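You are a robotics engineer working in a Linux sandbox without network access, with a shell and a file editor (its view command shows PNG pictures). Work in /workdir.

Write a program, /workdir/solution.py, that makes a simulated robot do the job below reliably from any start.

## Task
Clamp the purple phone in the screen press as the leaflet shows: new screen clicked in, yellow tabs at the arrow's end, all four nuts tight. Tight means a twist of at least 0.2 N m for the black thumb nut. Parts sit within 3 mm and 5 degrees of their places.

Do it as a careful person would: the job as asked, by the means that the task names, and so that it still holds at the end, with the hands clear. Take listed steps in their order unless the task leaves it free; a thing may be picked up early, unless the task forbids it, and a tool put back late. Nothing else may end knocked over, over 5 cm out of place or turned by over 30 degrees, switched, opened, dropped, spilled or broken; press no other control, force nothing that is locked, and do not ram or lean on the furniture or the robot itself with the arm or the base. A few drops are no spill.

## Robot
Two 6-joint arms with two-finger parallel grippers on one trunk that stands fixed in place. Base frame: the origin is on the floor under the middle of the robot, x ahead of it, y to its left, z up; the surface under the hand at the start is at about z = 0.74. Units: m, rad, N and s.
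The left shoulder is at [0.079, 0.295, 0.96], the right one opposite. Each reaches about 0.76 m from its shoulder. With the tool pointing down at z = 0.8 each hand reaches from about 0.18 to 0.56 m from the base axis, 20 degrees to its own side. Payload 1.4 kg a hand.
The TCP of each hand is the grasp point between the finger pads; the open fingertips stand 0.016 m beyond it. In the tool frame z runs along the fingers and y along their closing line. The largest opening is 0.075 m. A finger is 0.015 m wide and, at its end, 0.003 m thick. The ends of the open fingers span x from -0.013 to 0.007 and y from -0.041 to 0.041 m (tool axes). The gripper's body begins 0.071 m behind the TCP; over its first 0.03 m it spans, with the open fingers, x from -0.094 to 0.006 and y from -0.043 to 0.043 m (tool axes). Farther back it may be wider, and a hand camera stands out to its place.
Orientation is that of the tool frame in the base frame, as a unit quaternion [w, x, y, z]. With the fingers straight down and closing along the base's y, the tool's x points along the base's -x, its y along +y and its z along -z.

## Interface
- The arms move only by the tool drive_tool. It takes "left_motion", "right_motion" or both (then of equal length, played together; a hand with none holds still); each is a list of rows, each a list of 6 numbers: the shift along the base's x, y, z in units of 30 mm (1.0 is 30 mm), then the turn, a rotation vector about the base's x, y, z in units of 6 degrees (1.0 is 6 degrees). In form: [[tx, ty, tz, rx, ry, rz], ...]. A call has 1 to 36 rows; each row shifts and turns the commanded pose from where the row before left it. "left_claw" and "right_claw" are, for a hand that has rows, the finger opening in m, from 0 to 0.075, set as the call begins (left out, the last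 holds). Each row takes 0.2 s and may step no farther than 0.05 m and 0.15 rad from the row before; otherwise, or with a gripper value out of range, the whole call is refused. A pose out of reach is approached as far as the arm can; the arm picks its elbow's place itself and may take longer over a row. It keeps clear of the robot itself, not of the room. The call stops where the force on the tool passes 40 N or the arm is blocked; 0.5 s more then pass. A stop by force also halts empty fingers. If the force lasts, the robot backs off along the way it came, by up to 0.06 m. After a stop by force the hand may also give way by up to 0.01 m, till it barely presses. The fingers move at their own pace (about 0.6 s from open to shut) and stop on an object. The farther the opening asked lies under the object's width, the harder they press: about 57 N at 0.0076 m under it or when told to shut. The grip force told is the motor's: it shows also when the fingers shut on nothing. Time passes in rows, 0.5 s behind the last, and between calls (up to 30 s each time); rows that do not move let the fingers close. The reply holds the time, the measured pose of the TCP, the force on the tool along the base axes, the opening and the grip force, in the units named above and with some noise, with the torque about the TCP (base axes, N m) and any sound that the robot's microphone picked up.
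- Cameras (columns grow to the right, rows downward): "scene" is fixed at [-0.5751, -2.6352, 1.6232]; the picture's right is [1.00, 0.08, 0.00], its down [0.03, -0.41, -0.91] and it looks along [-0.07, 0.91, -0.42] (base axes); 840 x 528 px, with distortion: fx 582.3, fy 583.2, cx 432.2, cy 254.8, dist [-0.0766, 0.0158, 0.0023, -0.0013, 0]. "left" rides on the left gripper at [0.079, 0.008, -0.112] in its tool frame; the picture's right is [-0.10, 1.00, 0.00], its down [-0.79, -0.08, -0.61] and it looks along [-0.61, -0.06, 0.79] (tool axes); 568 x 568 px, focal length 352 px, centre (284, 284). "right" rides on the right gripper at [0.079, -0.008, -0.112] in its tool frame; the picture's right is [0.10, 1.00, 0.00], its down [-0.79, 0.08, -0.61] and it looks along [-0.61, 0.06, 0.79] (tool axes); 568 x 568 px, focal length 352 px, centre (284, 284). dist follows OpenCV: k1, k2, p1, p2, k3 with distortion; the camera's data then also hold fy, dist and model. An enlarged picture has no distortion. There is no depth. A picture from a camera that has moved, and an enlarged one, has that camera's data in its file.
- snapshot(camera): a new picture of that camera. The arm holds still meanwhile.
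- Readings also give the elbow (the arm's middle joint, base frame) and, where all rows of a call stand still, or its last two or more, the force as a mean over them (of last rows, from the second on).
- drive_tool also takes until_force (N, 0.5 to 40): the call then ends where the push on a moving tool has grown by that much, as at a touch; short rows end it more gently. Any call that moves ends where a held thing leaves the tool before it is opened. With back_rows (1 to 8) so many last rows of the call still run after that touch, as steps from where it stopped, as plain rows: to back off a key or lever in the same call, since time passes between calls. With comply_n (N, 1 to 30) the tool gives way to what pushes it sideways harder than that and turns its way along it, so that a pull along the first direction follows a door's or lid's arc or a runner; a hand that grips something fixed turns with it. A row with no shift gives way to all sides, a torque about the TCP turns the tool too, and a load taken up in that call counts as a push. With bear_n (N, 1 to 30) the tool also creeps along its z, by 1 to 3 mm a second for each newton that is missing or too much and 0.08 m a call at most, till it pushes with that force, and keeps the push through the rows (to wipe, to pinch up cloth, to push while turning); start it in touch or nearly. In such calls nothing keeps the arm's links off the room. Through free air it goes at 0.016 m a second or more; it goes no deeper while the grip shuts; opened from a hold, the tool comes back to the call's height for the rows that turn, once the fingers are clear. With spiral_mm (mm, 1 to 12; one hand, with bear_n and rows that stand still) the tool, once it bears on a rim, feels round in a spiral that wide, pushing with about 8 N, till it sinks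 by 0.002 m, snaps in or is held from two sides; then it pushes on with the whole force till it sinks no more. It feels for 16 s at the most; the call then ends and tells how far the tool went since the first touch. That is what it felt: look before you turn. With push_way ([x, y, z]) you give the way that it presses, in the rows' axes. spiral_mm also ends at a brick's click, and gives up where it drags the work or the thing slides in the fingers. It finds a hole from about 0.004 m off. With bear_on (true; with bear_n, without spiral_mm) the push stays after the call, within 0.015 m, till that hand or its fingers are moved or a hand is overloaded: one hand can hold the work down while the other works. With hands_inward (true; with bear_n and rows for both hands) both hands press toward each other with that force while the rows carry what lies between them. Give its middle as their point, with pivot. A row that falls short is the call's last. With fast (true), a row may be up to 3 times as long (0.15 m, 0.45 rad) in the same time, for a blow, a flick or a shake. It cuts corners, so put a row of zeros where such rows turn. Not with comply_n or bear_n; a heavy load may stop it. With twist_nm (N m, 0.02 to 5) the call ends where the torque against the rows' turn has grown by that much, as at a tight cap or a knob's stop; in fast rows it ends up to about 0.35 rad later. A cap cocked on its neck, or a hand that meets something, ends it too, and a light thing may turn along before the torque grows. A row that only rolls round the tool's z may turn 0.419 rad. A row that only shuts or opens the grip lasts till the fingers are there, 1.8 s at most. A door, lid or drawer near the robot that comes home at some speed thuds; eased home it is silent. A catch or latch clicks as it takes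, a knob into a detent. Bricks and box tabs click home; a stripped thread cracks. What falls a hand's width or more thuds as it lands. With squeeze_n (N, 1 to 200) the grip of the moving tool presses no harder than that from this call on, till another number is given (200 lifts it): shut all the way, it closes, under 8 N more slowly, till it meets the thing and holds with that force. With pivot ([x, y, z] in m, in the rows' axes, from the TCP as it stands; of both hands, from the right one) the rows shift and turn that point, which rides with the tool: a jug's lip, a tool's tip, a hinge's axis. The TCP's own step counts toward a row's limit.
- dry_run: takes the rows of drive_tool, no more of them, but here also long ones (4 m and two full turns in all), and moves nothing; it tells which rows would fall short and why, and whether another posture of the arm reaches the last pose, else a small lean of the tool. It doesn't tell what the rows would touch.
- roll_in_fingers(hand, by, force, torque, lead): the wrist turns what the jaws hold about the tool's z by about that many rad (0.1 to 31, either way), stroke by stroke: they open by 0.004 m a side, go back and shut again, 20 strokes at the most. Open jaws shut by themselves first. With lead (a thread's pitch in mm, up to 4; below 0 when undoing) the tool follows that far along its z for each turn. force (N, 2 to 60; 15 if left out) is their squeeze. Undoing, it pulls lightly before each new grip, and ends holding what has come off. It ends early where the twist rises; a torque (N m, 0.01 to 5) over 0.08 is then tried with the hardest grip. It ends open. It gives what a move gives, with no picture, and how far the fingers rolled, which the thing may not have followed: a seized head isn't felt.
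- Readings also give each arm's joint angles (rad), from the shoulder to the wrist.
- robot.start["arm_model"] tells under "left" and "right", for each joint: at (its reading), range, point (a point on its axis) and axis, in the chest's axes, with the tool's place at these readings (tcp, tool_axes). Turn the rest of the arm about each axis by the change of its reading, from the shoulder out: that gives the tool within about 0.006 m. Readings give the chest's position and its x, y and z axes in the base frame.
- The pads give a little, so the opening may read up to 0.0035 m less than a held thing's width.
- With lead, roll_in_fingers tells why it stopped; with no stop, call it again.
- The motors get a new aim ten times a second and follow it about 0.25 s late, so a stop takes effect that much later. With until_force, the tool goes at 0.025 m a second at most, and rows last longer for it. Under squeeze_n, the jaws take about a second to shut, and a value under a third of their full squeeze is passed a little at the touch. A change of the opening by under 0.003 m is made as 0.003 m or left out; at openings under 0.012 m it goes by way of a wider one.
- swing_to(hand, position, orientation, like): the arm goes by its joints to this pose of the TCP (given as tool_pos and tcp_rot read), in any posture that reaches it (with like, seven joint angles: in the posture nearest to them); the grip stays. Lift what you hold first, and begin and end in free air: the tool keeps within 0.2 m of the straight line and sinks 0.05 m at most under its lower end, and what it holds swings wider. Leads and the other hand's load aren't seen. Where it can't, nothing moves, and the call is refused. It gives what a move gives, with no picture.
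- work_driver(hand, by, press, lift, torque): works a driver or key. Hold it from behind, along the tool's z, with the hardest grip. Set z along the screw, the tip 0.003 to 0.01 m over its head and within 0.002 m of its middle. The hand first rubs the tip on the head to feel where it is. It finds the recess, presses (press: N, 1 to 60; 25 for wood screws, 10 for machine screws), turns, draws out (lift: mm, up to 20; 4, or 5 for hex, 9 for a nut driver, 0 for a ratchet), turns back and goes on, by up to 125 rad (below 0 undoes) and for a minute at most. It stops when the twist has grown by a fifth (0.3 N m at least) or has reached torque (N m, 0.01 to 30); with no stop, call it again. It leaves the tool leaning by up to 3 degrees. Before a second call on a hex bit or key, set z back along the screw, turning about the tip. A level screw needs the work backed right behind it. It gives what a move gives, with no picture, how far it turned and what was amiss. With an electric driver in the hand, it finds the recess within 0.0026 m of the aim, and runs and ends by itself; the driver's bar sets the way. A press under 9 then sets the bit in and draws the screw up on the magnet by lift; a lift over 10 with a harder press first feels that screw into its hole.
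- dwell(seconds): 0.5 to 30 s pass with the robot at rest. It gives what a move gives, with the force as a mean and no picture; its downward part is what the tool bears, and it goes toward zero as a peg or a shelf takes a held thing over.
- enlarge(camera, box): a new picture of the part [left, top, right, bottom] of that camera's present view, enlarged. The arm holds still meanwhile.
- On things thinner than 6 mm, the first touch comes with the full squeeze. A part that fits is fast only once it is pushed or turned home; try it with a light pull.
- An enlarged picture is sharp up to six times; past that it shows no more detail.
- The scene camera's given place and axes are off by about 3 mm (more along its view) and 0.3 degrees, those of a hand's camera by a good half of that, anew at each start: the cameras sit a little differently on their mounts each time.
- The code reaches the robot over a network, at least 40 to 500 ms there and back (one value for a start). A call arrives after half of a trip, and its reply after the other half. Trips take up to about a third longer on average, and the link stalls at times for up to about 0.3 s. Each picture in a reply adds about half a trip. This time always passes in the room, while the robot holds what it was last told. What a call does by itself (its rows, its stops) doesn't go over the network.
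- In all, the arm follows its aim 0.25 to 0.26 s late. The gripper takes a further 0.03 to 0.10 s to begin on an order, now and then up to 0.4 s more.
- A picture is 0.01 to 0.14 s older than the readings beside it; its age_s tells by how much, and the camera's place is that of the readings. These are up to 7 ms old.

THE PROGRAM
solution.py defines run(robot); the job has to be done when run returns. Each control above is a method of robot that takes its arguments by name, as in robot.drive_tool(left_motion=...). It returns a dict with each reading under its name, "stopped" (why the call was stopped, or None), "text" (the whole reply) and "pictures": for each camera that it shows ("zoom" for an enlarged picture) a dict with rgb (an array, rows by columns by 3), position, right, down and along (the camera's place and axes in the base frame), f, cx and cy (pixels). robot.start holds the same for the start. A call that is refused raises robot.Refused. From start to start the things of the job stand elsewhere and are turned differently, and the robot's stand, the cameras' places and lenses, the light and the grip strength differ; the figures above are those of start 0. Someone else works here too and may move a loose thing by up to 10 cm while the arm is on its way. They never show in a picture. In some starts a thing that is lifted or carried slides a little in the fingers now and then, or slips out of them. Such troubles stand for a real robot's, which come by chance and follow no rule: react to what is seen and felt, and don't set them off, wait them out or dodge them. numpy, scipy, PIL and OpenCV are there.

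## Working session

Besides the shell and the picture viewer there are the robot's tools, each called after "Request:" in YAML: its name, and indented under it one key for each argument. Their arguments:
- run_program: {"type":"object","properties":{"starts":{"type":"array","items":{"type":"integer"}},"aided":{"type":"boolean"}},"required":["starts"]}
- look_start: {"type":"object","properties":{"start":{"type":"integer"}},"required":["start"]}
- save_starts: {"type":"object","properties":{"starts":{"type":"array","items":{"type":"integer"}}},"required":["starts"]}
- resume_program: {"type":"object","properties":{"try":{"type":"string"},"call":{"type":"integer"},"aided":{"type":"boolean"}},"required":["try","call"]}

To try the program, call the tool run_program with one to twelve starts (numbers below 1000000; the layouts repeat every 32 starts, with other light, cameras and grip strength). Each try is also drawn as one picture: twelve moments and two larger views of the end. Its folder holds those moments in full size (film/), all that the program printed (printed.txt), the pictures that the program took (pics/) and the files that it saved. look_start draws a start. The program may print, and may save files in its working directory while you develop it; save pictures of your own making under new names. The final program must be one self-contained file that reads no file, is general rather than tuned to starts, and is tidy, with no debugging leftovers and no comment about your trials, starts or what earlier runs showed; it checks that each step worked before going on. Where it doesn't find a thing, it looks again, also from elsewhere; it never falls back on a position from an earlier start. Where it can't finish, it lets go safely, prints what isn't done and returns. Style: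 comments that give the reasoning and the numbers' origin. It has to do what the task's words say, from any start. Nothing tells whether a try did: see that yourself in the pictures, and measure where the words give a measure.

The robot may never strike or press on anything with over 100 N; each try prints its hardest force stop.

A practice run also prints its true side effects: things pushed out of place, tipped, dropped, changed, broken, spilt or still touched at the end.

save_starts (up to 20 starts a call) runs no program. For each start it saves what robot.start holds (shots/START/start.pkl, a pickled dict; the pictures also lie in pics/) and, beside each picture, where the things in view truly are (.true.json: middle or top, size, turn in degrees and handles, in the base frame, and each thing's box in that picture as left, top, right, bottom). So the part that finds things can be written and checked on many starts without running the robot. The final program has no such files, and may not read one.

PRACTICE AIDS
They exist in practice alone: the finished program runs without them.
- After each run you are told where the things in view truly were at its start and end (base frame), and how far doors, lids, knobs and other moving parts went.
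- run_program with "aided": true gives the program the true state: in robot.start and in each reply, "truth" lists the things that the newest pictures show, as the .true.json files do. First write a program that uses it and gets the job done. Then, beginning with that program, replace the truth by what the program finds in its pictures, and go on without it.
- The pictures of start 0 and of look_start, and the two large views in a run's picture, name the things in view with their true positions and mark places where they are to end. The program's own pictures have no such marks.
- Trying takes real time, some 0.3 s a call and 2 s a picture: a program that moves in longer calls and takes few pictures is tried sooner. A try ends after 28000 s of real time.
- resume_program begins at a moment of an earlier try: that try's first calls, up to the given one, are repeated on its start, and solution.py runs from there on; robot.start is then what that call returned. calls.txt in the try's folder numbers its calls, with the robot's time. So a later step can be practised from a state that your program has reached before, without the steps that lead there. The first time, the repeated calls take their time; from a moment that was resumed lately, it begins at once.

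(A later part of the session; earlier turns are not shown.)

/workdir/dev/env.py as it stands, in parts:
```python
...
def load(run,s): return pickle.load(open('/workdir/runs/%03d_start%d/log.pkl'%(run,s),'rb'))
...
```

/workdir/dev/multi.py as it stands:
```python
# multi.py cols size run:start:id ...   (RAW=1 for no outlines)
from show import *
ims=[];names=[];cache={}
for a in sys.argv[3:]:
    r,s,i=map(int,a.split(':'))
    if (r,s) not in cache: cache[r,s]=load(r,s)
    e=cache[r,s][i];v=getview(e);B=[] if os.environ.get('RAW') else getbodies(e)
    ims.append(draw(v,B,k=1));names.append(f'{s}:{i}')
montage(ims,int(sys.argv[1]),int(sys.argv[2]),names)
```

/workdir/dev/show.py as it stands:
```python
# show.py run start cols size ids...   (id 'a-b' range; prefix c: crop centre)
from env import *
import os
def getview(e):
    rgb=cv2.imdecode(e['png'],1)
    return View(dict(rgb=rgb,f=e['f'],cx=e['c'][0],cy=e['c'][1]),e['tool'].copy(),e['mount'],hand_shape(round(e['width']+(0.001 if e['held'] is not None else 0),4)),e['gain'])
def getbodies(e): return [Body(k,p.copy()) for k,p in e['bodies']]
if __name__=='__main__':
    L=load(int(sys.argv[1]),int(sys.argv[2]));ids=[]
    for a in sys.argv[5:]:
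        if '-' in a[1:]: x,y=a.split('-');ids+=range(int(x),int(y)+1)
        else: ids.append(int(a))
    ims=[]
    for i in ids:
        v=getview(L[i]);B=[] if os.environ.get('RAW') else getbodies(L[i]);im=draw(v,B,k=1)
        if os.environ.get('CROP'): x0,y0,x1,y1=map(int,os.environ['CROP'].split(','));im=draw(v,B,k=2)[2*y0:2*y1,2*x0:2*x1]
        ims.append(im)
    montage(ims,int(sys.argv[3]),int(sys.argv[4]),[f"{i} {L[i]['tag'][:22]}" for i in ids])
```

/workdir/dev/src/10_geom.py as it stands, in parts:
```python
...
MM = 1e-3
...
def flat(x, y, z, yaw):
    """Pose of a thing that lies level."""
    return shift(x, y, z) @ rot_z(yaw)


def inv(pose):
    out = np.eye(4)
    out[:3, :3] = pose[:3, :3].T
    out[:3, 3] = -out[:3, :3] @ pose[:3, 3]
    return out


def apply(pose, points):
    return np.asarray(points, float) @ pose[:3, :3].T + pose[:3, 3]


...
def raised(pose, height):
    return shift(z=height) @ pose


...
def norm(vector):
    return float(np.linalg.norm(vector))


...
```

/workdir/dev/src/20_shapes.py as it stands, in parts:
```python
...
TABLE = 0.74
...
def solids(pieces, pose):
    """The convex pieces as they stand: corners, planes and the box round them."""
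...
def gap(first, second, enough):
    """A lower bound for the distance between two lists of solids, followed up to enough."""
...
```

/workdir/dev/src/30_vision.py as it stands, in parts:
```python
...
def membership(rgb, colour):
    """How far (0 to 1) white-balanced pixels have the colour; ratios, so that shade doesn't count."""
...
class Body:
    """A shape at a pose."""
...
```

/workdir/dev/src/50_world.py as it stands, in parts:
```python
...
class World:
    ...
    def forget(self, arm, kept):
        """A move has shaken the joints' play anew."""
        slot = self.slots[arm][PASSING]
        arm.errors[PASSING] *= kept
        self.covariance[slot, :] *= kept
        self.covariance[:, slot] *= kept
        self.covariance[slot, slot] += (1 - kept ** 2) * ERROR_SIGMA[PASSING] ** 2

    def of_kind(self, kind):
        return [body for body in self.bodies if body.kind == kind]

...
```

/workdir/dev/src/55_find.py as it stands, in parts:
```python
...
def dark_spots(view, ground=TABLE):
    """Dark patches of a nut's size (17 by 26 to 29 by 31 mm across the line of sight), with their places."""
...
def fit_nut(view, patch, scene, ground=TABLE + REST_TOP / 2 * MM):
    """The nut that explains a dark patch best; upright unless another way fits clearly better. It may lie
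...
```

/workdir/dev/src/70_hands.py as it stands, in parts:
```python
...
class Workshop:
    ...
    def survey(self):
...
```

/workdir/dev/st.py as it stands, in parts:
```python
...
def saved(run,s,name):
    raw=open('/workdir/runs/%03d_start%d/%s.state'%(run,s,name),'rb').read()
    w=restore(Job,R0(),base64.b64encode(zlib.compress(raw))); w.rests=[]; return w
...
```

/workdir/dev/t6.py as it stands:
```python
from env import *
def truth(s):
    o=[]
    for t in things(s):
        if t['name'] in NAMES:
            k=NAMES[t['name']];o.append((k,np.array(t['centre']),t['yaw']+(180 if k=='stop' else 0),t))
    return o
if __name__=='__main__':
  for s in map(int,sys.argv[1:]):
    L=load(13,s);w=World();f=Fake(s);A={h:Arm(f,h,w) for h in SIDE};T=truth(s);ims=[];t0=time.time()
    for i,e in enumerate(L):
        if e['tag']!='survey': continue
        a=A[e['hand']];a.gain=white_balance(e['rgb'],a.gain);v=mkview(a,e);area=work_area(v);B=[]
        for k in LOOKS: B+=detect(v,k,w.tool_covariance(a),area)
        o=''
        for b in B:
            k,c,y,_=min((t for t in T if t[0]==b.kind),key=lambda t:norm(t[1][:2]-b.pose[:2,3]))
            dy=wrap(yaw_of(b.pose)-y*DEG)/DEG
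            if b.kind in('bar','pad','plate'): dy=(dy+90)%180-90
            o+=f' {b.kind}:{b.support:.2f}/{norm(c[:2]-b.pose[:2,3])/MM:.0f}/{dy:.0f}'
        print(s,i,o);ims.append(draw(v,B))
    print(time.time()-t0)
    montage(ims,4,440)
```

```bash
cd /workdir/dev; cat > t48.py <<'E'
# nut candidates in saved surveys, against the truth
from show import *
from st import saved
from t6 import truth
import multiprocessing as mp
def one(name):
    run,s=int(name[:3]),int(name[9:])
    try: w=saved(run,s,'survey'); L=load(run,s)
    except Exception as e: return name,str(e)
    T=np.array([c for k,c,y,t in truth(s) if k=='nut'])
    for b in w.world.of_kind('nut'): w.world.bodies.remove(b)
    out=[]
    for i,e in enumerate(L):
        if not e['tag'].startswith('survey_pictures<survey'): 
            if i>16: break
            continue
        a=w.arms[e['hand']]; a.reply=e['reply']; w.world.forget(a,0.0)
        v=getview(e); v.tool,v.mount=a.tool,a.mount
        for place,patch in dark_spots(v):
            nut=Body('nut',flat(*place[:2],TABLE,0))
            others=[so for b in w.world.bodies for so in solids(b.pieces,b.pose)]
            if gap(solids(nut.pieces,raised(nut.pose,.005)),others,.001)<-.006: continue
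            n=fit_nut(v,patch,w.world.bodies)
            d=np.linalg.norm(T[:,:2]-place[:2],axis=1) if len(T) else np.array([9])
            ring=cv2.dilate(patch,np.ones((3,3)),iterations=9)>cv2.dilate(patch,np.ones((3,3)),iterations=3)
            px=v.rgb[ring]; 
            out.append((i,int(d.argmin()) if d.min()<.03 else -1,place[:2].round(3).tolist(),round(n.support,2),round(n.merit,2),round(float(membership(px,'green').mean()),2),round(float(np.mean(np.ptp(px,axis=1)>60)),2)))
    return name,out,T
if __name__=='__main__':
    names=sorted({p.split('/')[-2] for p in glob.glob('/workdir/runs/0[3-9]*/survey.state')})
    names=list({n[4:]:n for n in names}.values())
    R=mp.Pool(2).map(one,names); pickle.dump(R,open('/tmp/t48.pkl','wb'))
    for r in R:
        if len(r)==2: print(r); continue
        name,out,T=r
        print(name,'max x',T[:,0].max(),'seen',[len({o[0] for o in out if o[1]==k}) for k in range(len(T))],'best merit',[max([o[4] for o in out if o[1]==k],default=None) for k in range(len(T))])
        for o in out:
            if o[1]<0: print('    false',o)
E
time python3 t48.py 2>&1 | sed 's/np.float64//g' | cut -c1-170; python3 -c "
from t6 import truth
import numpy as np
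a=np.array([c for s in range(32) for k,c,y,t in truth(s) if k=='nut']); print(len(a),a.min(0),a.max(0)); print(a[np.argsort(-a[:,0])[:8]])
for kk in ('stop','bar','plate','pad','phone','screen','base'):
  a=np.array([c for s in range(32) for k,c,y,t in truth(s) if k==kk]); print(kk,len(a),a.min(0),a.max(0))
"
```

```text
038_start1 max x 0.445 seen [4, 3, 5, 6] best merit [0.5, 0.5, 0.5, 0.5]
    false (0, -1, [0.696, 0.224], 0.29, -0.21, 0.01, 0.14)
    false (1, -1, [0.453, 0.468], 0.25, -1.0, 0.01, 0.0)
    false (2, -1, [0.702, 0.267], 0.47, -0.03, 0.02, 0.14)
    false (2, -1, [0.713, 0.509], 0.44, -0.06, 0.05, 0.02)
    false (3, -1, [0.702, 0.328], 0.2, -0.3, 0.02, 0.04)
    false (4, -1, [0.601, -0.494], 0.0, -1.0, 0.79, 0.0)
    false (4, -1, [0.602, -0.494], 0.0, -1.0, 0.79, 0.0)
    false (10, -1, [0.595, -0.443], 0.29, -0.21, 0.95, 0.0)
    false (10, -1, [0.71, 0.252], 0.38, -1.0, 0.02, 0.12)
    false (10, -1, [0.595, -0.442], 0.33, -0.17, 0.95, 0.0)
    false (12, -1, [0.488, 0.474], 0.57, -1.0, 0.01, 0.0)
    false (12, -1, [0.488, 0.474], 0.57, -1.0, 0.01, 0.0)
040_start10 max x 0.305 seen [8, 4, 5, 5] best merit [0.5, 0.5, 0.5, 0.5]
    false (0, -1, [0.195, 0.581], 0.66, 0.16, 0.19, 0.0)
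    false (0, -1, [0.196, 0.579], 0.53, 0.03, 0.29, 0.0)
    false (3, -1, [0.495, -0.422], 0.57, 0.07, 0.95, 0.0)
    false (3, -1, [0.642, 0.222], 0.68, 0.18, 0.03, 0.15)
    false (5, -1, [0.19, 0.459], 0.56, 0.06, 0.18, 0.0)
    false (8, -1, [0.659, 0.402], 0.25, -0.25, 0.04, 0.08)
    false (8, -1, [0.2, 0.244], 0.61, 0.11, 0.48, 0.0)
    false (14, -1, [0.19, 0.216], 0.53, 0.03, 0.21, 0.0)
055_start2 max x 0.349 seen [5, 5, 5, 3] best merit [0.5, 0.5, 0.5, 0.46]
    false (0, -1, [0.195, 0.553], 0.56, 0.06, 0.2, 0.0)
    false (5, -1, [0.202, 0.432], 0.49, -0.01, 0.18, 0.0)
    false (5, -1, [0.209, 0.263], 0.2, -0.3, 0.26, 0.0)
043_start21 max x 0.459 seen [4, 6, 6, 4] best merit [0.5, 0.5, 0.5, 0.5]
    false (5, -1, [0.338, 0.44], 0.3, -0.2, 0.21, 0.0)
    false (10, -1, [0.625, -0.467], 0.42, -0.08, 0.95, 0.0)
    false (10, -1, [0.625, -0.466], 0.35, -0.15, 0.95, 0.0)
    false (13, -1, [0.328, 0.077], 0.46, -0.04, 0.31, 0.0)
    false (13, -1, [0.328, 0.075], 0.34, -0.16, 0.35, 0.0)
040_start24 max x 0.423 seen [5, 6, 4, 4] best merit [0.5, 0.5, 0.5, 0.5]
    false (0, -1, [0.239, 0.541], 0.69, 0.19, 0.29, 0.0)
    false (1, -1, [0.669, 0.148], 0.62, 0.12, 0.0, 0.23)
    false (5, -1, [0.701, 0.357], 0.11, -1.0, 0.05, 0.01)
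    false (8, -1, [0.401, 0.431], 0.0, -1.0, 0.01, 0.0)
    false (11, -1, [0.511, -0.531], 0.52, 0.02, 0.96, 0.0)
    false (11, -1, [0.511, -0.531], 0.52, 0.02, 0.96, 0.0)
    false (12, -1, [0.223, 0.179], 0.54, 0.04, 0.29, 0.0)
    false (12, -1, [0.223, 0.179], 0.31, -0.19, 0.34, 0.0)
038_start3 max x 0.49 seen [7, 4, 6, 5] best merit [0.5, 0.5, 0.5, 0.5]
    false (5, -1, [0.692, 0.294], 0.36, -0.14, 0.01, 0.04)
    false (12, -1, [0.227, 0.191], 0.36, -0.14, 0.19, 0.0)
    false (13, -1, [0.67, 0.086], 0.54, 0.04, 0.08, 0.12)
040_start5 max x 0.359 seen [8, 6, 4, 4] best merit [0.5, 0.5, 0.5, 0.5]
    false (2, -1, [0.686, 0.099], 0.71, 0.21, 0.04, 0.19)
    false (5, -1, [0.708, 0.122], 0.43, -0.07, 0.02, 0.15)
055_start6 max x 0.387 seen [7, 4, 4, 6] best merit [0.5, 0.5, 0.5, 0.5]
    false (0, -1, [0.655, 0.275], 0.5, -0.0, 0.01, 0.13)
    false (0, -1, [0.227, 0.552], 0.51, 0.01, 0.37, 0.0)
    false (1, -1, [0.722, 0.421], 0.35, -0.15, 0.57, 0.0)
    false (3, -1, [0.729, 0.155], 0.21, -0.29, 0.04, 0.17)
    false (4, -1, [0.688, 0.329], 0.32, -0.18, 0.02, 0.01)
    false (5, -1, [0.232, 0.282], 0.53, 0.03, 0.59, 0.0)
    false (5, -1, [0.657, 0.116], 0.55, 0.05, 0.05, 0.24)
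    false (13, -1, [0.534, -0.506], 0.57, 0.07, 0.95, 0.0)
    false (13, -1, [0.534, -0.505], 0.57, 0.07, 0.96, 0.0)
040_start13 max x 0.447 seen [7, 6, 4, 5] best merit [0.5, 0.5, 0.5, 0.5]
    false (3, -1, [0.725, 0.077], 0.37, -0.13, 0.01, 0.14)
    false (4, -1, [0.577, -0.523], 0.38, -1.0, 0.95, 0.0)
    false (4, -1, [0.577, -0.523], 0.38, -1.0, 0.95, 0.0)
    false (9, -1, [0.718, -0.002], 0.35, -0.15, 0.02, 0.12)
    false (12, -1, [0.268, 0.188], 0.33, -0.17, 0.4, 0.0)
    false (12, -1, [0.459, 0.429], 0.27, -1.0, 0.01, 0.0)
    false (12, -1, [0.267, 0.186], 0.32, -0.18, 0.45, 0.0)
043_start15 max x 0.308 seen [3, 4, 5, 3] best merit [0.5, 0.5, 0.5, 0.5]
    false (4, -1, [0.434, -0.611], 0.0, -1.0, 0.93, 0.0)
    false (4, -1, [0.627, 0.072], 0.56, -1.0, 0.13, 0.11)
    false (4, -1, [0.439, -0.618], 0.15, -1.0, 0.94, 0.0)
    false (5, -1, [0.417, 0.461], 0.29, -1.0, 0.03, 0.0)
    false (8, -1, [0.623, 0.142], 0.58, 0.08, 0.07, 0.12)
    false (8, -1, [0.718, 0.201], 0.31, -0.19, 0.04, 0.09)
    false (8, -1, [0.626, 0.144], 0.43, -0.07, 0.08, 0.13)
    false (10, -1, [0.482, -0.454], 0.22, -0.28, 0.95, 0.0)
    false (10, -1, [0.482, -0.453], 0.23, -0.27, 0.95, 0.0)
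    false (14, -1, [0.179, 0.195], 0.54, 0.04, 0.28, 0.0)
    false (14, -1, [0.18, 0.196], 0.45, -0.05, 0.38, 0.0)
    false (15, -1, [0.619, 0.087], 0.32, -0.18, 0.12, 0.07)
    false (15, -1, [0.62, 0.087], 0.32, -0.18, 0.14, 0.07)
    false (15, -1, [0.176, 0.12], 0.22, -0.28, 0.37, 0.0)
040_start19 max x 0.442 seen [6, 3, 3, 4] best merit [0.5, 0.5, 0.5, 0.5]
    false (0, -1, [0.473, 0.614], 0.63, -1.0, 0.01, 0.03)
    false (0, -1, [0.472, 0.614], 0.69, 0.19, 0.01, 0.03)
    false (9, -1, [0.732, 0.453], 0.5, 0.0, 0.01, 0.1)
    false (11, -1, [0.569, 0.197], 0.34, -0.16, 0.87, 0.0)
    false (13, -1, [0.272, 0.119], 0.6, 0.1, 0.43, 0.0)
    false (13, -1, [0.272, 0.117], 0.47, -0.03, 0.48, 0.0)
043_start26 max x 0.51 seen [4, 4, 2, 3] best merit [0.5, 0.5, 0.5, 0.5]
    false (5, -1, [0.328, 0.415], 0.48, -0.02, 0.22, 0.0)
    false (5, -1, [0.323, 0.414], 0.53, 0.03, 0.2, 0.0)
    false (13, -1, [0.323, 0.051], 0.53, 0.03, 0.27, 0.0)
    false (13, -1, [0.324, 0.049], 0.25, -0.25, 0.31, 0.0)
055_start29 max x 0.549 seen [9, 7, 5, 5] best merit [0.5, 0.5, 0.5, 0.5]
    false (4, -1, [0.626, -0.467], 0.0, -1.0, 0.86, 0.0)
    false (4, -1, [0.626, -0.466], 0.0, -1.0, 0.87, 0.0)
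    false (5, -1, [0.321, 0.44], 0.5, -0.0, 0.17, 0.0)
    false (5, -1, [0.324, 0.368], 0.54, 0.04, 0.05, 0.0)
    false (10, -1, [0.627, -0.46], 0.42, -0.08, 0.95, 0.0)
    false (10, -1, [0.627, -0.46], 0.5, 0.0, 0.95, 0.0)
040_start4 max x 0.327 seen [4, 4, 5] best merit [0.5, 0.46, 0.5]
    false (2, -1, [0.717, 0.599], 0.21, -0.29, 0.69, 0.0)
    false (5, -1, [0.205, 0.422], 0.55, 0.05, 0.19, 0.0)
    false (5, -1, [0.208, 0.493], 0.26, -0.24, 0.38, 0.0)
    false (8, -1, [0.718, 0.059], 0.46, -0.04, 0.01, 0.17)
    false (9, -1, [0.718, 0.066], 0.44, -0.06, 0.01, 0.15)
    false (11, -1, [0.274, -0.186], 1.0, 0.5, 0.95, 0.0)
    false (11, -1, [0.274, -0.187], 1.0, 0.5, 0.95, 0.0)
    false (13, -1, [0.673, 0.198], 0.4, -1.0, 0.03, 0.08)
    false (13, -1, [0.727, -0.033], 0.55, 0.05, 0.02, 0.08)
    false (13, -1, [0.219, 0.09], 0.36, -0.14, 0.32, 0.0)
043_start8 max x 0.365 seen [4, 7, 6] best merit [0.5, 0.5, 0.5]
    false (0, -1, [0.175, 0.559], 0.56, 0.06, 0.19, 0.0)
    false (3, -1, [0.614, 0.042], 0.61, 0.11, 0.05, 0.08)
    false (3, -1, [0.248, -0.071], 1.0, 0.5, 0.96, 0.0)
    false (3, -1, [0.247, -0.07], 1.0, 0.5, 0.96, 0.0)
    false (3, -1, [0.247, -0.074], 1.0, 0.5, 0.96, 0.0)
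    false (4, -1, [0.247, -0.072], 1.0, 0.5, 0.95, 0.0)
    false (4, -1, [0.658, 0.284], 0.33, -0.17, 0.03, 0.04)
    false (4, -1, [0.246, -0.071], 1.0, 0.5, 0.95, 0.0)
    false (4, -1, [0.224, 0.161], 0.05, -0.45, 0.55, 0.41)
    false (5, -1, [0.174, 0.44], 0.45, -0.05, 0.25, 0.0)
    false (8, -1, [0.264, 0.5], 0.25, -0.25, 0.36, 0.0)
    false (9, -1, [0.699, 0.141], 0.23, -0.27, 0.03, 0.09)
    false (9, -1, [0.697, 0.047], 0.42, -0.08, 0.04, 0.12)
    false (10, -1, [0.247, -0.071], 1.0, 0.5, 0.96, 0.0)
    false (10, -1, [0.641, 0.313], 0.0, -1.0, 0.03, 0.03)
    false (10, -1, [0.641, 0.312], 0.0, -1.0, 0.03, 0.03)
    false (10, -1, [0.48, -0.455], 0.36, -0.14, 0.96, 0.0)
    false (10, -1, [0.248, -0.073], 1.0, 0.5, 0.96, 0.0)
    false (10, -1, [0.246, -0.069], 1.0, 0.5, 0.95, 0.0)
    false (13, -1, [0.25, -0.071], 1.0, 0.5, 0.96, 0.0)
    false (13, -1, [0.25, -0.071], 1.0, 0.5, 0.96, 0.0)
    false (13, -1, [0.249, -0.072], 1.0, 0.5, 0.96, 0.0)
    false (13, -1, [0.251, -0.068], 1.0, 0.5, 0.96, 0.0)
    false (14, -1, [0.172, 0.195], 0.53, 0.03, 0.28, 0.0)
    false (14, -1, [0.171, 0.196], 0.38, -0.12, 0.31, 0.0)
    false (14, -1, [0.249, -0.071], 1.0, 0.5, 0.97, 0.0)
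    false (14, -1, [0.249, -0.07], 1.0, 0.5, 0.97, 0.0)
    false (14, -1, [0.247, -0.07], 1.0, 0.5, 0.97, 0.0)
    false (15, -1, [0.248, -0.071], 1.0, 0.5, 0.96, 0.0)
    false (15, -1, [0.248, -0.071], 1.0, 0.5, 0.96, 0.0)
    false (15, -1, [0.248, -0.071], 1.0, 0.5, 0.96, 0.0)
    false (15, -1, [0.247, -0.069], 1.0, 0.5, 0.96, 0.0)
055_start30 max x 0.529 seen [4, 5, 3, 3] best merit [0.5, 0.5, 0.5, 0.5]
    false (7, -1, [0.332, 0.388], 0.52, 0.02, 0.18, 0.0)
    false (8, -1, [0.419, 0.052], 0.23, -0.27, 0.49, 0.39)
    false (13, -1, [0.328, 0.032], 0.48, -0.02, 0.31, 0.0)
    false (13, -1, [0.329, 0.029], 0.39, -0.11, 0.37, 0.0)
055_start23 max x 0.593 seen [8, 5, 3, 2] best merit [0.5, 0.5, 0.5, 0.43]
    false (3, -1, [0.725, 0.091], 0.57, 0.07, 0.03, 0.13)
    false (4, -1, [0.717, 0.059], 0.53, -1.0, 0.08, 0.14)
    false (5, -1, [0.286, 0.392], 0.49, -0.01, 0.19, 0.0)
    false (5, -1, [0.723, 0.084], 0.28, -0.22, 0.02, 0.02)
    false (12, -1, [0.28, 0.154], 0.34, -0.16, 0.23, 0.0)
055_start25 max x 0.519 seen [7, 6, 4, 6] best merit [0.5, 0.5, 0.5, 0.5]
    false (0, -1, [0.478, 0.547], 0.12, -1.0, 0.02, 0.0)
    false (0, -1, [0.474, 0.61], 0.39, -0.11, 0.01, 0.1)
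    false (0, -1, [0.473, 0.61], 0.39, -0.11, 0.01, 0.09)
    false (1, -1, [0.724, 0.276], 0.37, -0.13, 0.04, 0.09)
    false (13, -1, [0.266, 0.119], 0.47, -0.03, 0.34, 0.0)
    false (13, -1, [0.267, 0.117], 0.37, -0.13, 0.38, 0.0)
055_start7 max x 0.522 seen [4, 3, 1, 1] best merit [0.5, 0.5, 0.5, 0.5]
    false (2, -1, [0.739, 0.192], 0.43, -0.07, 0.03, 0.08)
    false (3, -1, [0.726, 0.062], 0.62, 0.12, 0.02, 0.12)
    false (9, -1, [0.718, 0.037], 0.69, 0.19, 0.05, 0.11)
    false (12, -1, [0.261, 0.163], 0.43, -0.07, 0.3, 0.0)
    false (12, -1, [0.261, 0.161], 0.36, -0.14, 0.36, 0.0)
    false (13, -1, [0.713, 0.04], 0.52, 0.02, 0.11, 0.09)
055_start0 max x 0.366 seen [8, 5, 6, 3] best merit [0.5, 0.5, 0.5, 0.5]
    false (3, -1, [0.689, 0.113], 0.51, 0.01, 0.04, 0.09)
    false (4, -1, [0.688, 0.068], 0.24, -1.0, 0.08, 0.09)
    false (5, -1, [0.705, 0.158], 0.5, -0.0, 0.02, 0.17)
    false (8, -1, [0.431, 0.441], 0.0, -1.0, 0.02, 0.06)
    false (10, -1, [0.693, 0.309], 0.0, -1.0, 0.02, 0.07)
055_start11 max x 0.469 seen [9, 4, 6] best merit [0.5, 0.5, 0.5]
    false (4, -1, [0.28, -0.118], 1.0, 0.5, 0.96, 0.0)
    false (4, -1, [0.279, -0.116], 1.0, 0.5, 0.96, 0.0)
    false (5, -1, [0.204, 0.432], 0.43, -0.07, 0.2, 0.0)
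    false (11, -1, [0.536, -0.495], 0.45, -0.05, 0.96, 0.0)
    false (11, -1, [0.282, -0.116], 1.0, 0.5, 0.97, 0.0)
    false (11, -1, [0.536, -0.495], 0.43, -0.07, 0.96, 0.0)
    false (11, -1, [0.282, -0.118], 1.0, 0.5, 0.97, 0.0)
    false (11, -1, [0.283, -0.115], 1.0, 0.5, 0.97, 0.0)
    false (12, -1, [0.392, 0.452], 0.44, -1.0, 0.01, 0.0)
    false (12, -1, [0.213, 0.19], 0.51, 0.01, 0.45, 0.0)
    false (12, -1, [0.281, -0.118], 1.0, 0.5, 0.94, 0.0)
    false (12, -1, [0.28, -0.116], 1.0, 0.5, 0.94, 0.0)
    false (13, -1, [0.664, 0.074], 0.23, -1.0, 0.12, 0.06)
    false (13, -1, [0.214, 0.111], 0.53, 0.03, 0.41, 0.0)
    false (13, -1, [0.279, -0.117], 1.0, 0.5, 0.96, 0.0)
    false (13, -1, [0.215, 0.108], 0.34, -0.16, 0.45, 0.0)
    false (13, -1, [0.279, -0.118], 1.0, 0.5, 0.96, 0.0)
    false (13, -1, [0.278, -0.117], 1.0, 0.5, 0.96, 0.0)
055_start9 max x 0.449 seen [6, 6, 5, 5] best merit [0.5, 0.5, 0.5, 0.5]
    false (3, -1, [0.727, -0.001], 0.08, -0.42, 0.01, 0.18)
    false (5, -1, [0.19, 0.421], 0.47, -0.03, 0.15, 0.0)
    false (8, -1, [0.189, 0.206], 0.41, -0.09, 0.32, 0.0)
    false (9, -1, [0.64, -0.017], 0.51, 0.01, 0.01, 0.15)
    false (12, -1, [0.183, 0.174], 0.35, -0.15, 0.24, 0.0)
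    false (13, -1, [0.651, -0.066], 0.44, -0.06, 0.01, 0.11)
124 [ 0.21 -0.36  0.75] [0.59 0.23 0.75]
[[ 0.59 -0.03  0.75]
 [ 0.55  0.08  0.75]
 [ 0.54 -0.36  0.75]
 [ 0.53 -0.29  0.75]
 [ 0.52 -0.32  0.75]
 [ 0.52 -0.11  0.75]
 [ 0.51 -0.29  0.75]
 [ 0.49 -0.24  0.75]]
stop 64 [ 0.22 -0.05  0.75] [0.59 0.38 0.75]
bar 64 [ 0.36 -0.23  0.76] [0.59 0.07 0.76]
plate 32 [ 0.49 -0.24  0.76] [0.66 0.07 0.76]
pad 32 [0.47 0.36 0.76] [0.64 0.59 0.76]
phone 32 [0.29 0.33 0.76] [0.47 0.57 0.76]
screen 32 [0.38 0.35 0.75] [0.56 0.58 0.75]
base 32 [0.41 0.03 0.78] [0.6  0.3  0.78]
real	2m35.534s
user	4m45.309s
sys	0m2.247s
```

```bash
cd /workdir/dev; cat ed.py seg.sh sum.sh; grep -n "trouble\|found\|plan \|take \|put \|sits\|FAILED\|stopped" ../runs/055_start25/v.txt | cut -c1-210 | tail -50
```

```text
def sub(f,a,b,n=1):
    f='/workdir/dev/'+f;s=open(f).read(); assert s.count(a)>=1,(f,a); open(f,'w').write(s.replace(a,b,n))
def cut(f,start,end,new):
    f='/workdir/dev/'+f;s=open(f).read();a=s.index(start);b=s.index(end,a) if end else len(s);open(f,'w').write(s[:a]+new+s[b:])
#!/bin/bash
# seg.sh dir firstcall lastcall : compact log between two calls
awk -v a=$2 -v b=$3 '{ if (match($0,/call [0-9]+/)) c=substr($0,RSTART+5,RLENGTH-5)+0; if (c>=a && c<=b) print }' /workdir/runs/$1/v.txt | sed -E 's/ +/ /g; s/\[ /[/g; s/ t [0-9]+ glance<glance//; s/pic //; s/0\.([0-9]{2})\b/.\1/g; s/stopped stopped//' | tr '\n' '|' | sed -E 's/\| \[/\n[/g; s/\| ?/; /g' | cut -c1-${4:-330}
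echo
#!/bin/bash
# sum.sh run-number-prefixes...: one line of events per try
cd /workdir/runs
for n in "$@"; do for d in $(printf "%03d" $n)_start*; do
python3 - $d <<'PY'
import sys,re
d=sys.argv[1]
try: L=open(d+'/v.txt').read().split('\n')
except Exception: print(d,'no log',open(d+'/printed.txt').read()[-400:]);sys.exit()
o=[]
for l in L:
    if l.startswith('== saved'): o.append(l.split()[2][:3]+l.split()[-1])
    elif l.startswith('== '): o.append(l[3:70])
    elif l.startswith('trouble'): o.append('!['+l[8:80]+']')
    elif re.match('(put|sits|take|click).*False',l): o.append('~'+l.split(' False')[0].replace(' ',':'))
    elif 'heard' in l: o.append('<'+l.split('heard: ')[1].split("'")[0]+l.split()[1]+'>')
    elif 'force on' in l or 'blocked' in l: o.append('FORCE'+l.split()[1])
    elif l.startswith('swivel'): o.append('swivel')
    elif l.startswith('mapped') and '[]' not in l: o.append(l[8:])
print(d,' '.join(o))
PY
done; done
27:plan stop left 3.4 yaw 180 pitch 10 lean 0 tip [-4.8  0.  11.9] to [570.7 364.3 756. ]
37:take stop True
48:put True
53:sits stop True 0.98
55:plan stop left 0.7 yaw -90 pitch 10 lean 0 tip [-4.8  0.  11.9] to [542.7 230.3 756.4]
65:take stop True
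80:put True
85:sits stop True 0.94
88:plan phone left 1.2 yaw 180 pitch 10 lean 0 tip [10.  -0.  -2.1] to [557.3 296.7 762.1]
98:take phone True
99:  call 112 drive_tool stopped stopped in row 15 (left hand): the held thing left the tool; the commanded pose is now the []
100:trouble 112 lost sight of the phone
107:found phone [(array([471.3, 460.7, 744.9]), 0)]
109:plan phone left 1.8 yaw 180 pitch 10 lean 0 tip [10.  -0.  -2.1] to [557.2 296.3 762.2]
119:take phone True
120:  call 136 drive_tool stopped stopped in row 3 (left hand): the held thing left the tool; the commanded pose is now the  []
121:trouble 136 lost sight of the phone
128:found phone [(array([549.8, 298.4, 775.1]), 25)]
130:plan phone X
131:plan phone X
132:trouble 144 the phone is out of reach
135:plan phone X
136:plan phone X
137:trouble 146 the phone is out of reach
140:plan phone X
141:plan phone X
142:trouble 148 the phone is out of reach
145:plan phone X
146:plan phone X
147:trouble 150 the phone is out of reach
150:plan phone X
151:plan phone X
152:trouble 152 the phone is out of reach
155:plan phone X
156:plan phone X
157:trouble 154 the phone is out of reach
160:plan phone X
161:plan phone X
162:trouble 156 the phone is out of reach
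165:plan phone X
166:plan phone X
167:trouble 158 the phone is out of reach
169:trouble 160 the phone would not go onto its place (the phone is out of reach)
170:== FAILED in phone 160 .tighten}.get(name, lambda: w.install(name))()
```

```bash
cd /workdir/dev; ./seg.sh 055_start25 95 146; python3 - <<'E'
from show import *
L=load(55,25)
for i,e in enumerate(L):
    if 95<e['call']<146: print(i,e['call'],e['tag'],end='; ')
E
```

```text
 [28 call 95]; tool [-0.2 0.3 -0. 0.1 0. -0. ] base:.91 stop:.65 bar:1.00 plate:1.00 held .94 [0. 0. 0. 0. 0. 0.]; misfit stop [0.7 -1.1] [-0.5 0.3 -1.1 0.1 0. -0.2]; bear 3 {} z 782.4 F [5.6 -1. 3.7] t 208
[29 call 97]; tool [0.1 0.1 0.4 0. -0. 0. ] base:.90 plate:1.00 held .90 [0. 0. 0. -0. 0. 0.]; misfit stop [0.6 -1.3] [0.6 0.2 -1.5 0.1 -0.4 -0.1]; put True; grip left 0.0284 -> 0.0282 0.0 F [0.7 -0.2 -0.2]
[30 call 100]; tool [-0.3 0.5 -0.7 0.1 0.1 0. ] base:.93 stop:1.00 bar:.97 stop:.94 plate:.95; misfit stop [0.5 -0.9] [-0. 0.3 -1. -0. 0.2 -0.2]; sits stop True .94; == saved stop at call 100; misfit phone [435.2 -9.8] [-153. 266.8 -10. -0.3 -0.2 -167.1]; plan phone left 1.2 yaw 180 pitch 10 lean 0 tip [10. -0. -2.1] to [557.3 2
[31 call 102]; tool [0.7 -2.2 -0.5 -0.2 0. -0.2] phone:.97 screen:.82 pad:1.00; settle left [0.5 0.2 0.4 -0. -0.3 0.3] F [-0.9 -0.3 0.2]
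[32 call 106]; tool [0.9 -1.9 0.1 -0.1 -0. -0.3] phone:.93 screen:.82 pad:1.00; settle left [-0.6 0.7 -0.5 -0.1 0.2 0.2] F [1.5 2.2 -0.2]; grip left 0.0 -> 0.0577 35.8 F [1.8 1. 0.1]
[33 call 111]; tool [-0.4 -0.8 -0.6 -0.1 0.1 -0. ] screen:.78 pad:1.00 held .84 [-2.1 -0. 0. -0.3 -0.1 0. ]; take phone True; call 112 drive_tool  in row 15 (left hand): the held thing left the tool; the commanded pose is now the []; trouble 112 lost sight of the phone; misfit phone [214.2 62.2] [-63. 143. 53.5 7.3 4.7 84.1]; gr
[34 call 116 t 247 pictures_round<find_again]
[35 call 118 t 249 pictures_round<find_again]
[36 call 120 t 251 pictures_round<find_again]; searched; found phone [(array([471.3, 460.7, 744.9]), 0)]; misfit phone [259.2 -16.9] [-85.9 164.3 -17.2 0.3 -0. 103.6]; plan phone left 1.8 yaw 180 pitch 10 lean 0 tip [10. -0. -2.1] to [557.2 296.3 762.2]
[37 call 123]; tool [0.2 -1.2 0.3 -0.2 0. -0. ] base:.54 screen:1.00 pad:1.00 phone:.89; settle left [0.8 0.9 -0. 0.4 0.1 0.1] F [-1.6 -1.2 0.4]
[38 call 125]; tool [-0.3 0.4 -0. -0.1 -0. 0.1] base:.63 screen:.92 pad:1.00 phone:.83; settle left [0.4 0.9 1.6 0.4 -0.4 -0.1] F [-3.9 -2.2 9.3]; grip left 0.0 -> 0.0577 35.8 F [1.9 0.9 9.9]
[39 call 133]; tool [-0. -1. -0.4 -0.1 0.1 -0.1] base:.62 screen:.85 pad:1.00 held .83 [1.4 0.1 8.7 -0.2 -0.1 -0. ]; take phone True; call 136 drive_tool  in row 3 (left hand): the held thing left the tool; the commanded pose is now the []; trouble 136 lost sight of the phone; misfit phone [4.6 43.7] [-4.3 -0.4 43.2 0.3 0.7 0.2]
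[40 call 140 t 297 pictures_round<find_again]
[41 call 142 t 299 pictures_round<find_again]
[42 call 144 t 301 pictures_round<find_again]; searched; found phone [(array([549.8, 298.4, 775.1]), 25)]; misfit phone [17. 25.7] [-6.6 2.2 12.9 7.7 23.9 -7. ]; plan phone X; plan phone X; trouble 144 the phone is out of reach; grip left 0.075 -> 0.075 0.1 F [-1.7 0.6 -0.6]; misfit phone [17. 25.7] [-6.6 2.2 12.9 7.7 23.9 -7. ]

29 97 glance<glance; 30 100 glance<glance; 31 102 glance<glance; 32 106 glance<glance; 33 111 glance<glance; 34 116 pictures_round<find_again; 35 118 pictures_round<find_again; 36 120 pictures_round<find_again; 37 123 glance<glance; 38 125 glance<glance; 39 133 glance<glance; 40 140 pictures_round<find_again; 41 142 pictures_round<find_again; 42 144 pictures_round<find_again; 
```

```bash
cd /workdir/dev; RAW=1 python3 multi.py 3 520 55:25:33 55:25:38 55:25:39 55:25:40 55:25:41 55:25:42; sed -n '108,137p' ../runs/055_start25/calls.txt | cut -c1-220
```

```text
108 232.6 s drive_tool
109 234.1 s drive_tool
110 235.8 s drive_tool
111 236.0 s snapshot
112 240.5 s drive_tool
113 242.2 s drive_tool
114 244.1 s drive_tool
115 247.2 s drive_tool
116 247.4 s snapshot
117 249.2 s drive_tool
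118 249.4 s snapshot
119 251.3 s drive_tool
120 251.5 s snapshot
121 257.3 s drive_tool
122 258.4 s drive_tool
123 258.5 s snapshot
124 261.9 s drive_tool
125 262.1 s snapshot
126 265.5 s drive_tool
127 268.4 s drive_tool
128 271.3 s drive_tool
129 274.2 s drive_tool
130 277.1 s drive_tool
131 278.6 s drive_tool
132 280.3 s drive_tool
133 280.5 s snapshot
134 282.1 s drive_tool
135 285.7 s drive_tool
136 287.4 s drive_tool
137 289.8 s drive_tool
```

View /workdir/dev/v.png

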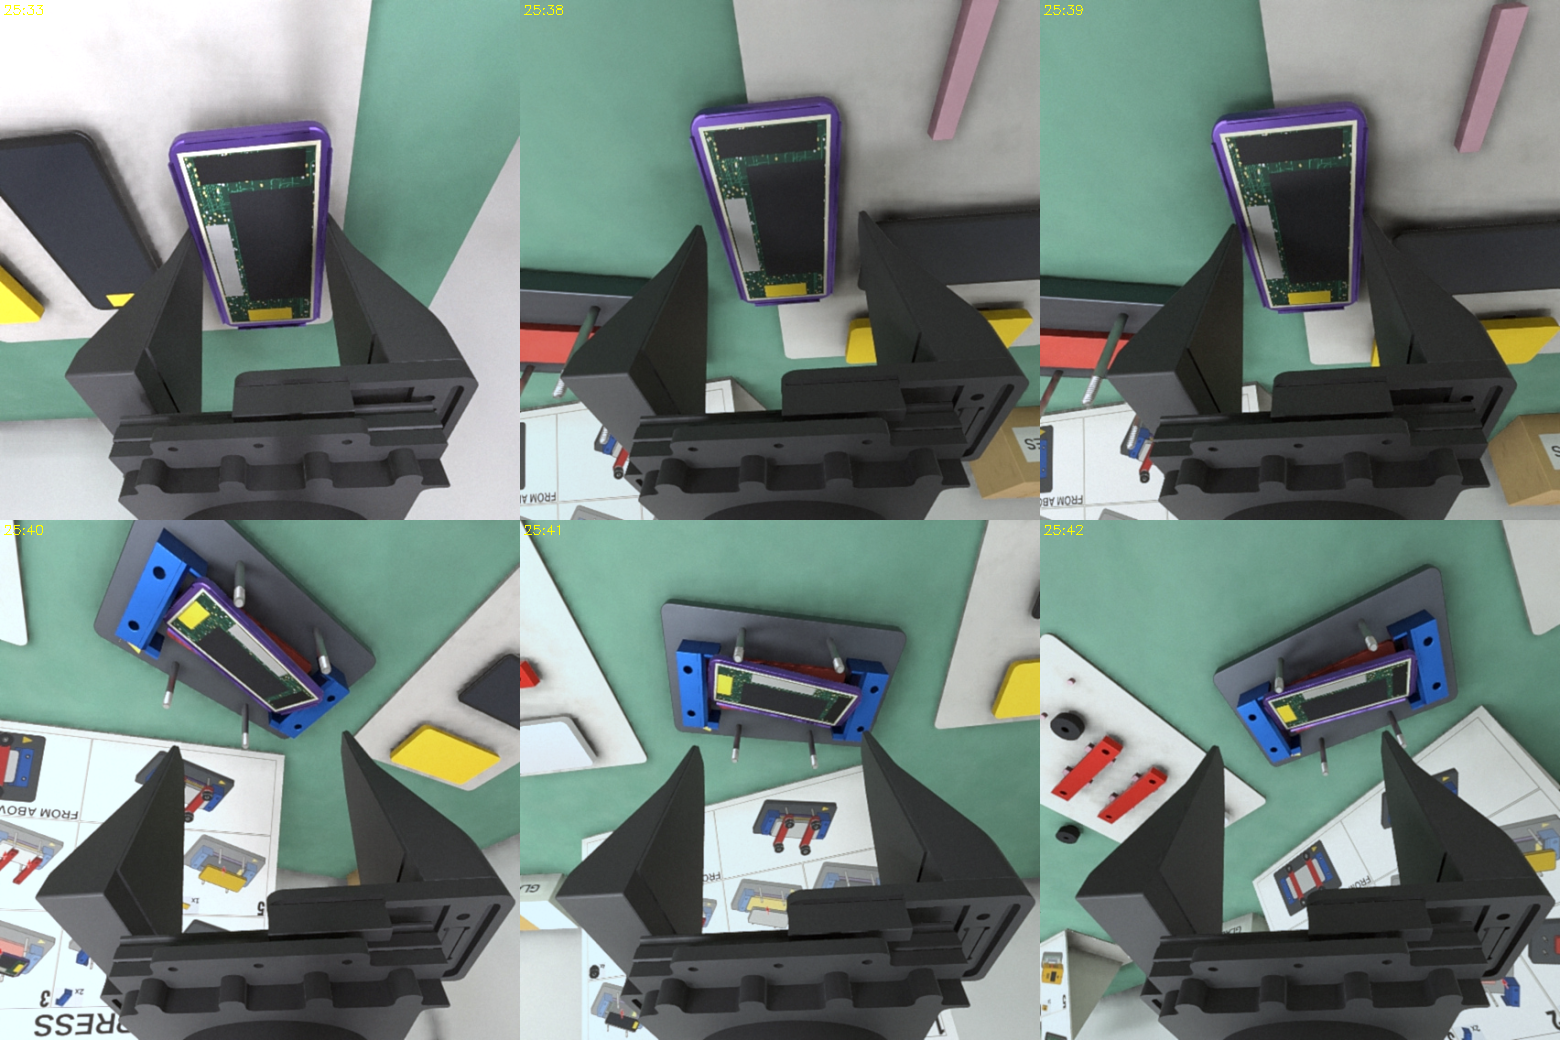

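```bash
cd /workdir/dev; python3 multi.py 3 520 55:25:33 55:25:38 55:25:39 55:25:34 55:25:35 55:25:36; python3 - <<'E'
from show import *
L=load(55,25)
for i in (32,33,37,38,39):
    e=L[i]; p=[p for k,p in e['bodies'] if k=='phone'][0]
    print(i,e['tool'][:3,3]/MM,apply(e['tool'],[0,0,.016])/MM,'read',e['reply']['left_tool_pos'],p[:3,3]/MM, (inv(e['tool'])@p)[:3,3]/MM)
E
```

```text
32 [406.35 549.23 782.36] [406.43 552.02 766.61] read [0.4079, 0.5529, 0.7834] [404.77 563.72 752.12] [-9.01  1.7  32.3 ]
33 [404.19 549.62 781.09] [404.07 552.38 765.33] read [0.407, 0.5524, 0.7826] [404.08 563.67 767.61] [-11.51  -0.04  15.7 ]
37 [458.92 460.89 811.26] [461.59 461.01 795.49] read [0.4633, 0.4632, 0.8123] [472.09 460.36 744.32] [-1.8  -1.05 68.2 ]
38 [459.88 461.37 774.14] [462.58 461.54 758.37] read [0.4647, 0.463, 0.7754] [472.03 460.09 744.35] [-6.92 -1.77 31.4 ]
39 [455.76 459.27 771.33] [458.38 459.27 755.54] read [0.4605, 0.4616, 0.773] [467.48 459.49 747.44] [-7.65  0.09 25.49]
```

View /workdir/dev/v.png

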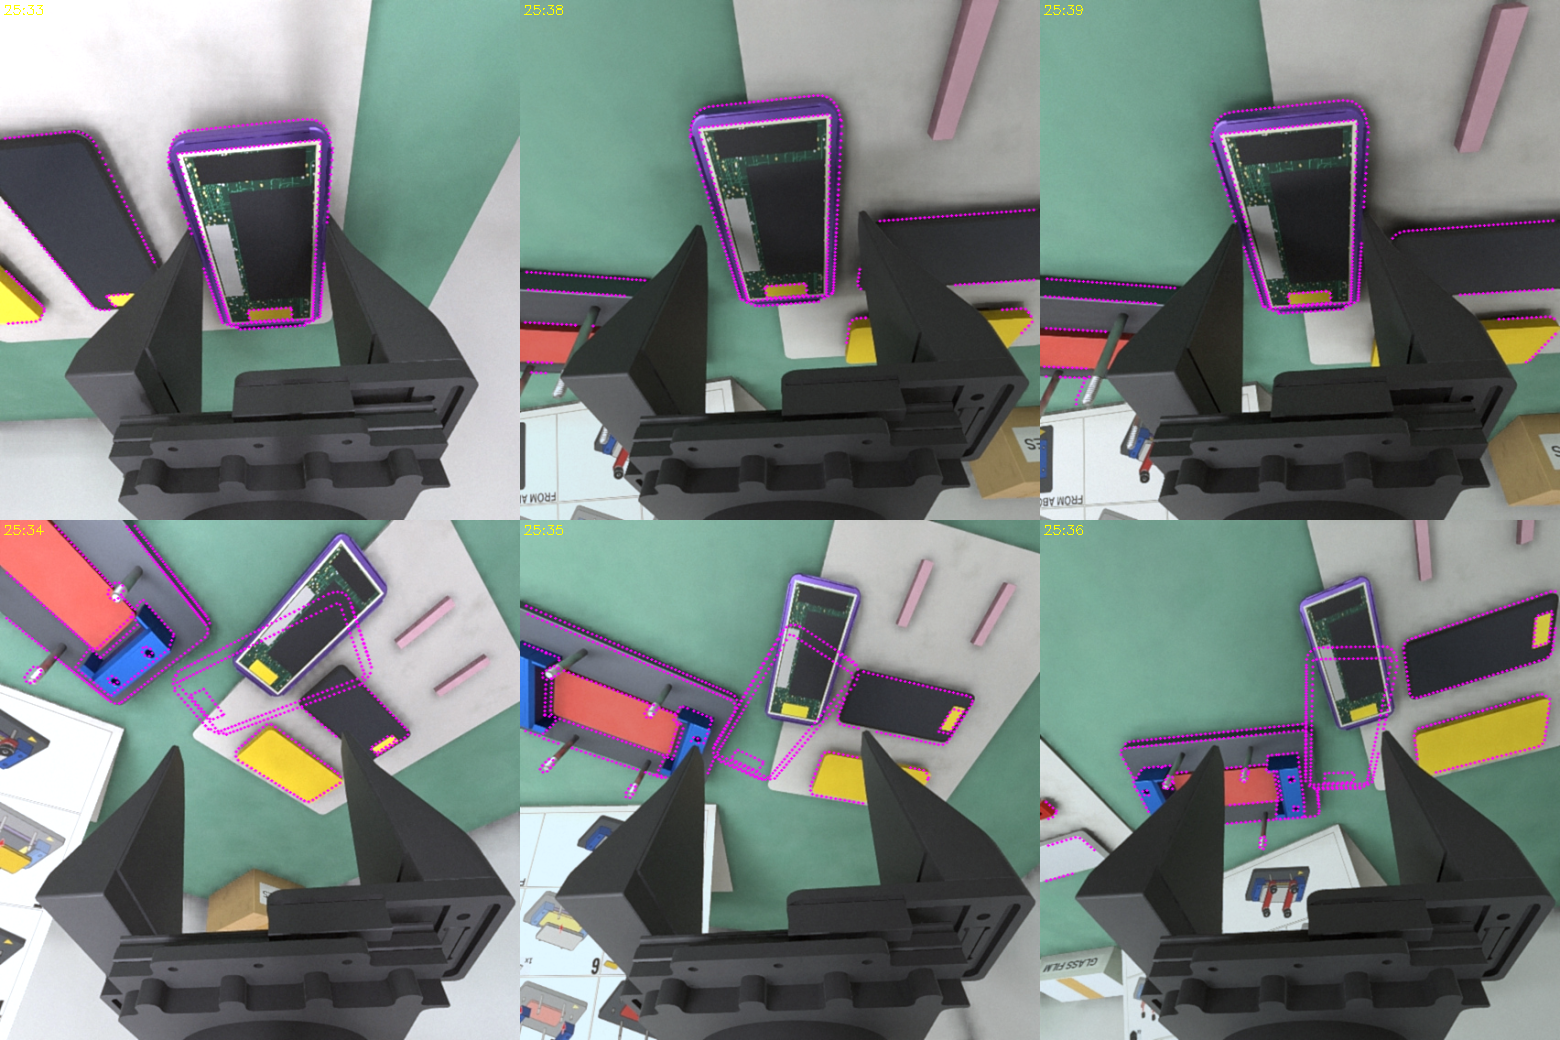

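```bash
cd /workdir/runs; for d in 028_* 032_* 038_* 040_* 042_* 043_* 055_*; do [ -f $d/v.txt ] && { n=$(grep -c "^take .* True" $d/v.txt); s=$(grep -A1 "left the tool" $d/v.txt | grep trouble | sed 's/trouble //; s/lost sight of the //' | tr '\n' ','); sl=$(grep -o "held [0-9.]* \[.*\]" $d/v.txt | tr -d '[]' | awk '{ if ($3*$3+$5*$5>20) printf "(%s,%s,%s)",$3,$5,$7}'); echo "$d takes $n slips: $s slides: $sl"; }; done | cut -c1-200
```

```text
028_start1 takes 12 slips:  slides: (-7.,-1.9,-1.2)
028_start10 takes 13 slips:  slides: (-1.1,-8.1,-1.2)
028_start2 takes 6 slips: 214 phone, slides: 
028_start21 takes 5 slips:  slides: 
028_start24 takes 13 slips:  slides: (-5.,3.2,-0.4)
028_start3 takes 13 slips:  slides: 
028_start6 takes 8 slips:  slides: 
028_start8 takes 9 slips:  slides: 
032_start1 takes 3 slips:  slides: 
032_start10 takes 3 slips:  slides: 
032_start2 takes 3 slips:  slides: 
032_start21 takes 3 slips:  slides: 
032_start24 takes 4 slips:  slides: 
032_start3 takes 3 slips:  slides: 
032_start5 takes 3 slips:  slides: 
032_start6 takes 3 slips:  slides: 
038_start1 takes 13 slips:  slides: 
038_start10 takes 10 slips: 337 bar, slides: (-6.2,3.1,-0.8)
038_start2 takes 2 slips: 92 stop, slides: 
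038_start21 takes 0 slips:  slides: 
038_start3 takes 14 slips:  slides: 
040_start10 takes 13 slips: 129 screen, slides: (-4.6,2.2,1.7)
040_start13 takes 16 slips:  slides: (1.3,5.9,0.2)(3.5,4.5,1.9)(0.2,6.3,-2.6)(2.3,-23.5,-16.6)
040_start15 takes 8 slips:  slides: (-0.5,10.3,0.)
040_start19 takes 12 slips:  slides: (-7.6,9.5,-0.7)
040_start2 takes 5 slips: 51 stop,152 screen, slides: 
040_start21 takes 5 slips:  slides: (-3.4,3.7,0.5)
040_start24 takes 14 slips:  slides: (-4.7,4.2,-0.5)
040_start26 takes 6 slips:  slides: (-4.8,5.,0.2)
040_start29 takes 7 slips:  slides: (-6.4,5.6,-0.)
040_start4 takes 14 slips: 171 screen, slides: (1.2,4.9,-3.8)(-2.4,11.7,-0.1)
040_start5 takes 14 slips:  slides: (2.1,-16.1,0.6)(-2.4,16.4,-0.6)
040_start8 takes 9 slips:  slides: 
042_start30 takes 0 slips:  slides: 
043_start15 takes 12 slips: 260 bar,279 bar, slides: 
043_start2 takes 1 slips:  slides: 
043_start21 takes 14 slips:  slides: (9.3,-9.3,9.4)(-9.,9.5,-7.7)(3.6,-4.,2.5)
043_start23 takes 4 slips:  slides: 
043_start25 takes 4 slips:  slides: (-0.2,6.4,0.9)
043_start26 takes 13 slips:  slides: 
043_start29 takes 0 slips: 61 the left arm was stopped: stopped in row 2 (left hand): the held thing left the tool; the commanded pose is now the measured one,84 the left arm was stopped: stopped in r
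043_start30 takes 0 slips: 57 the left arm was stopped: stopped in row 3 (left hand): the held thing left the tool; the commanded pose is now the measured one,74 the left arm was stopped: stopped in r
043_start7 takes 5 slips:  slides: 
043_start8 takes 14 slips:  slides: 
055_start0 takes 14 slips: 99 phone, slides: 
055_start11 takes 13 slips:  slides: 
055_start2 takes 15 slips: 49 stop, slides: (1.7,12.9,13.7)
055_start23 takes 10 slips:  slides: 
055_start25 takes 4 slips: 112 phone,136 phone, slides: (1.4,8.7,-0.1)
055_start29 takes 7 slips:  slides: (-4.8,5.7,-0.1)
055_start30 takes 20 slips:  slides: (-2.3,8.7,-11.9)
055_start6 takes 13 slips:  slides: 
055_start7 takes 14 slips:  slides: (0.1,-9.7,-0.4)(-1.3,10.4,0.2)
055_start9 takes 12 slips:  slides: 
```

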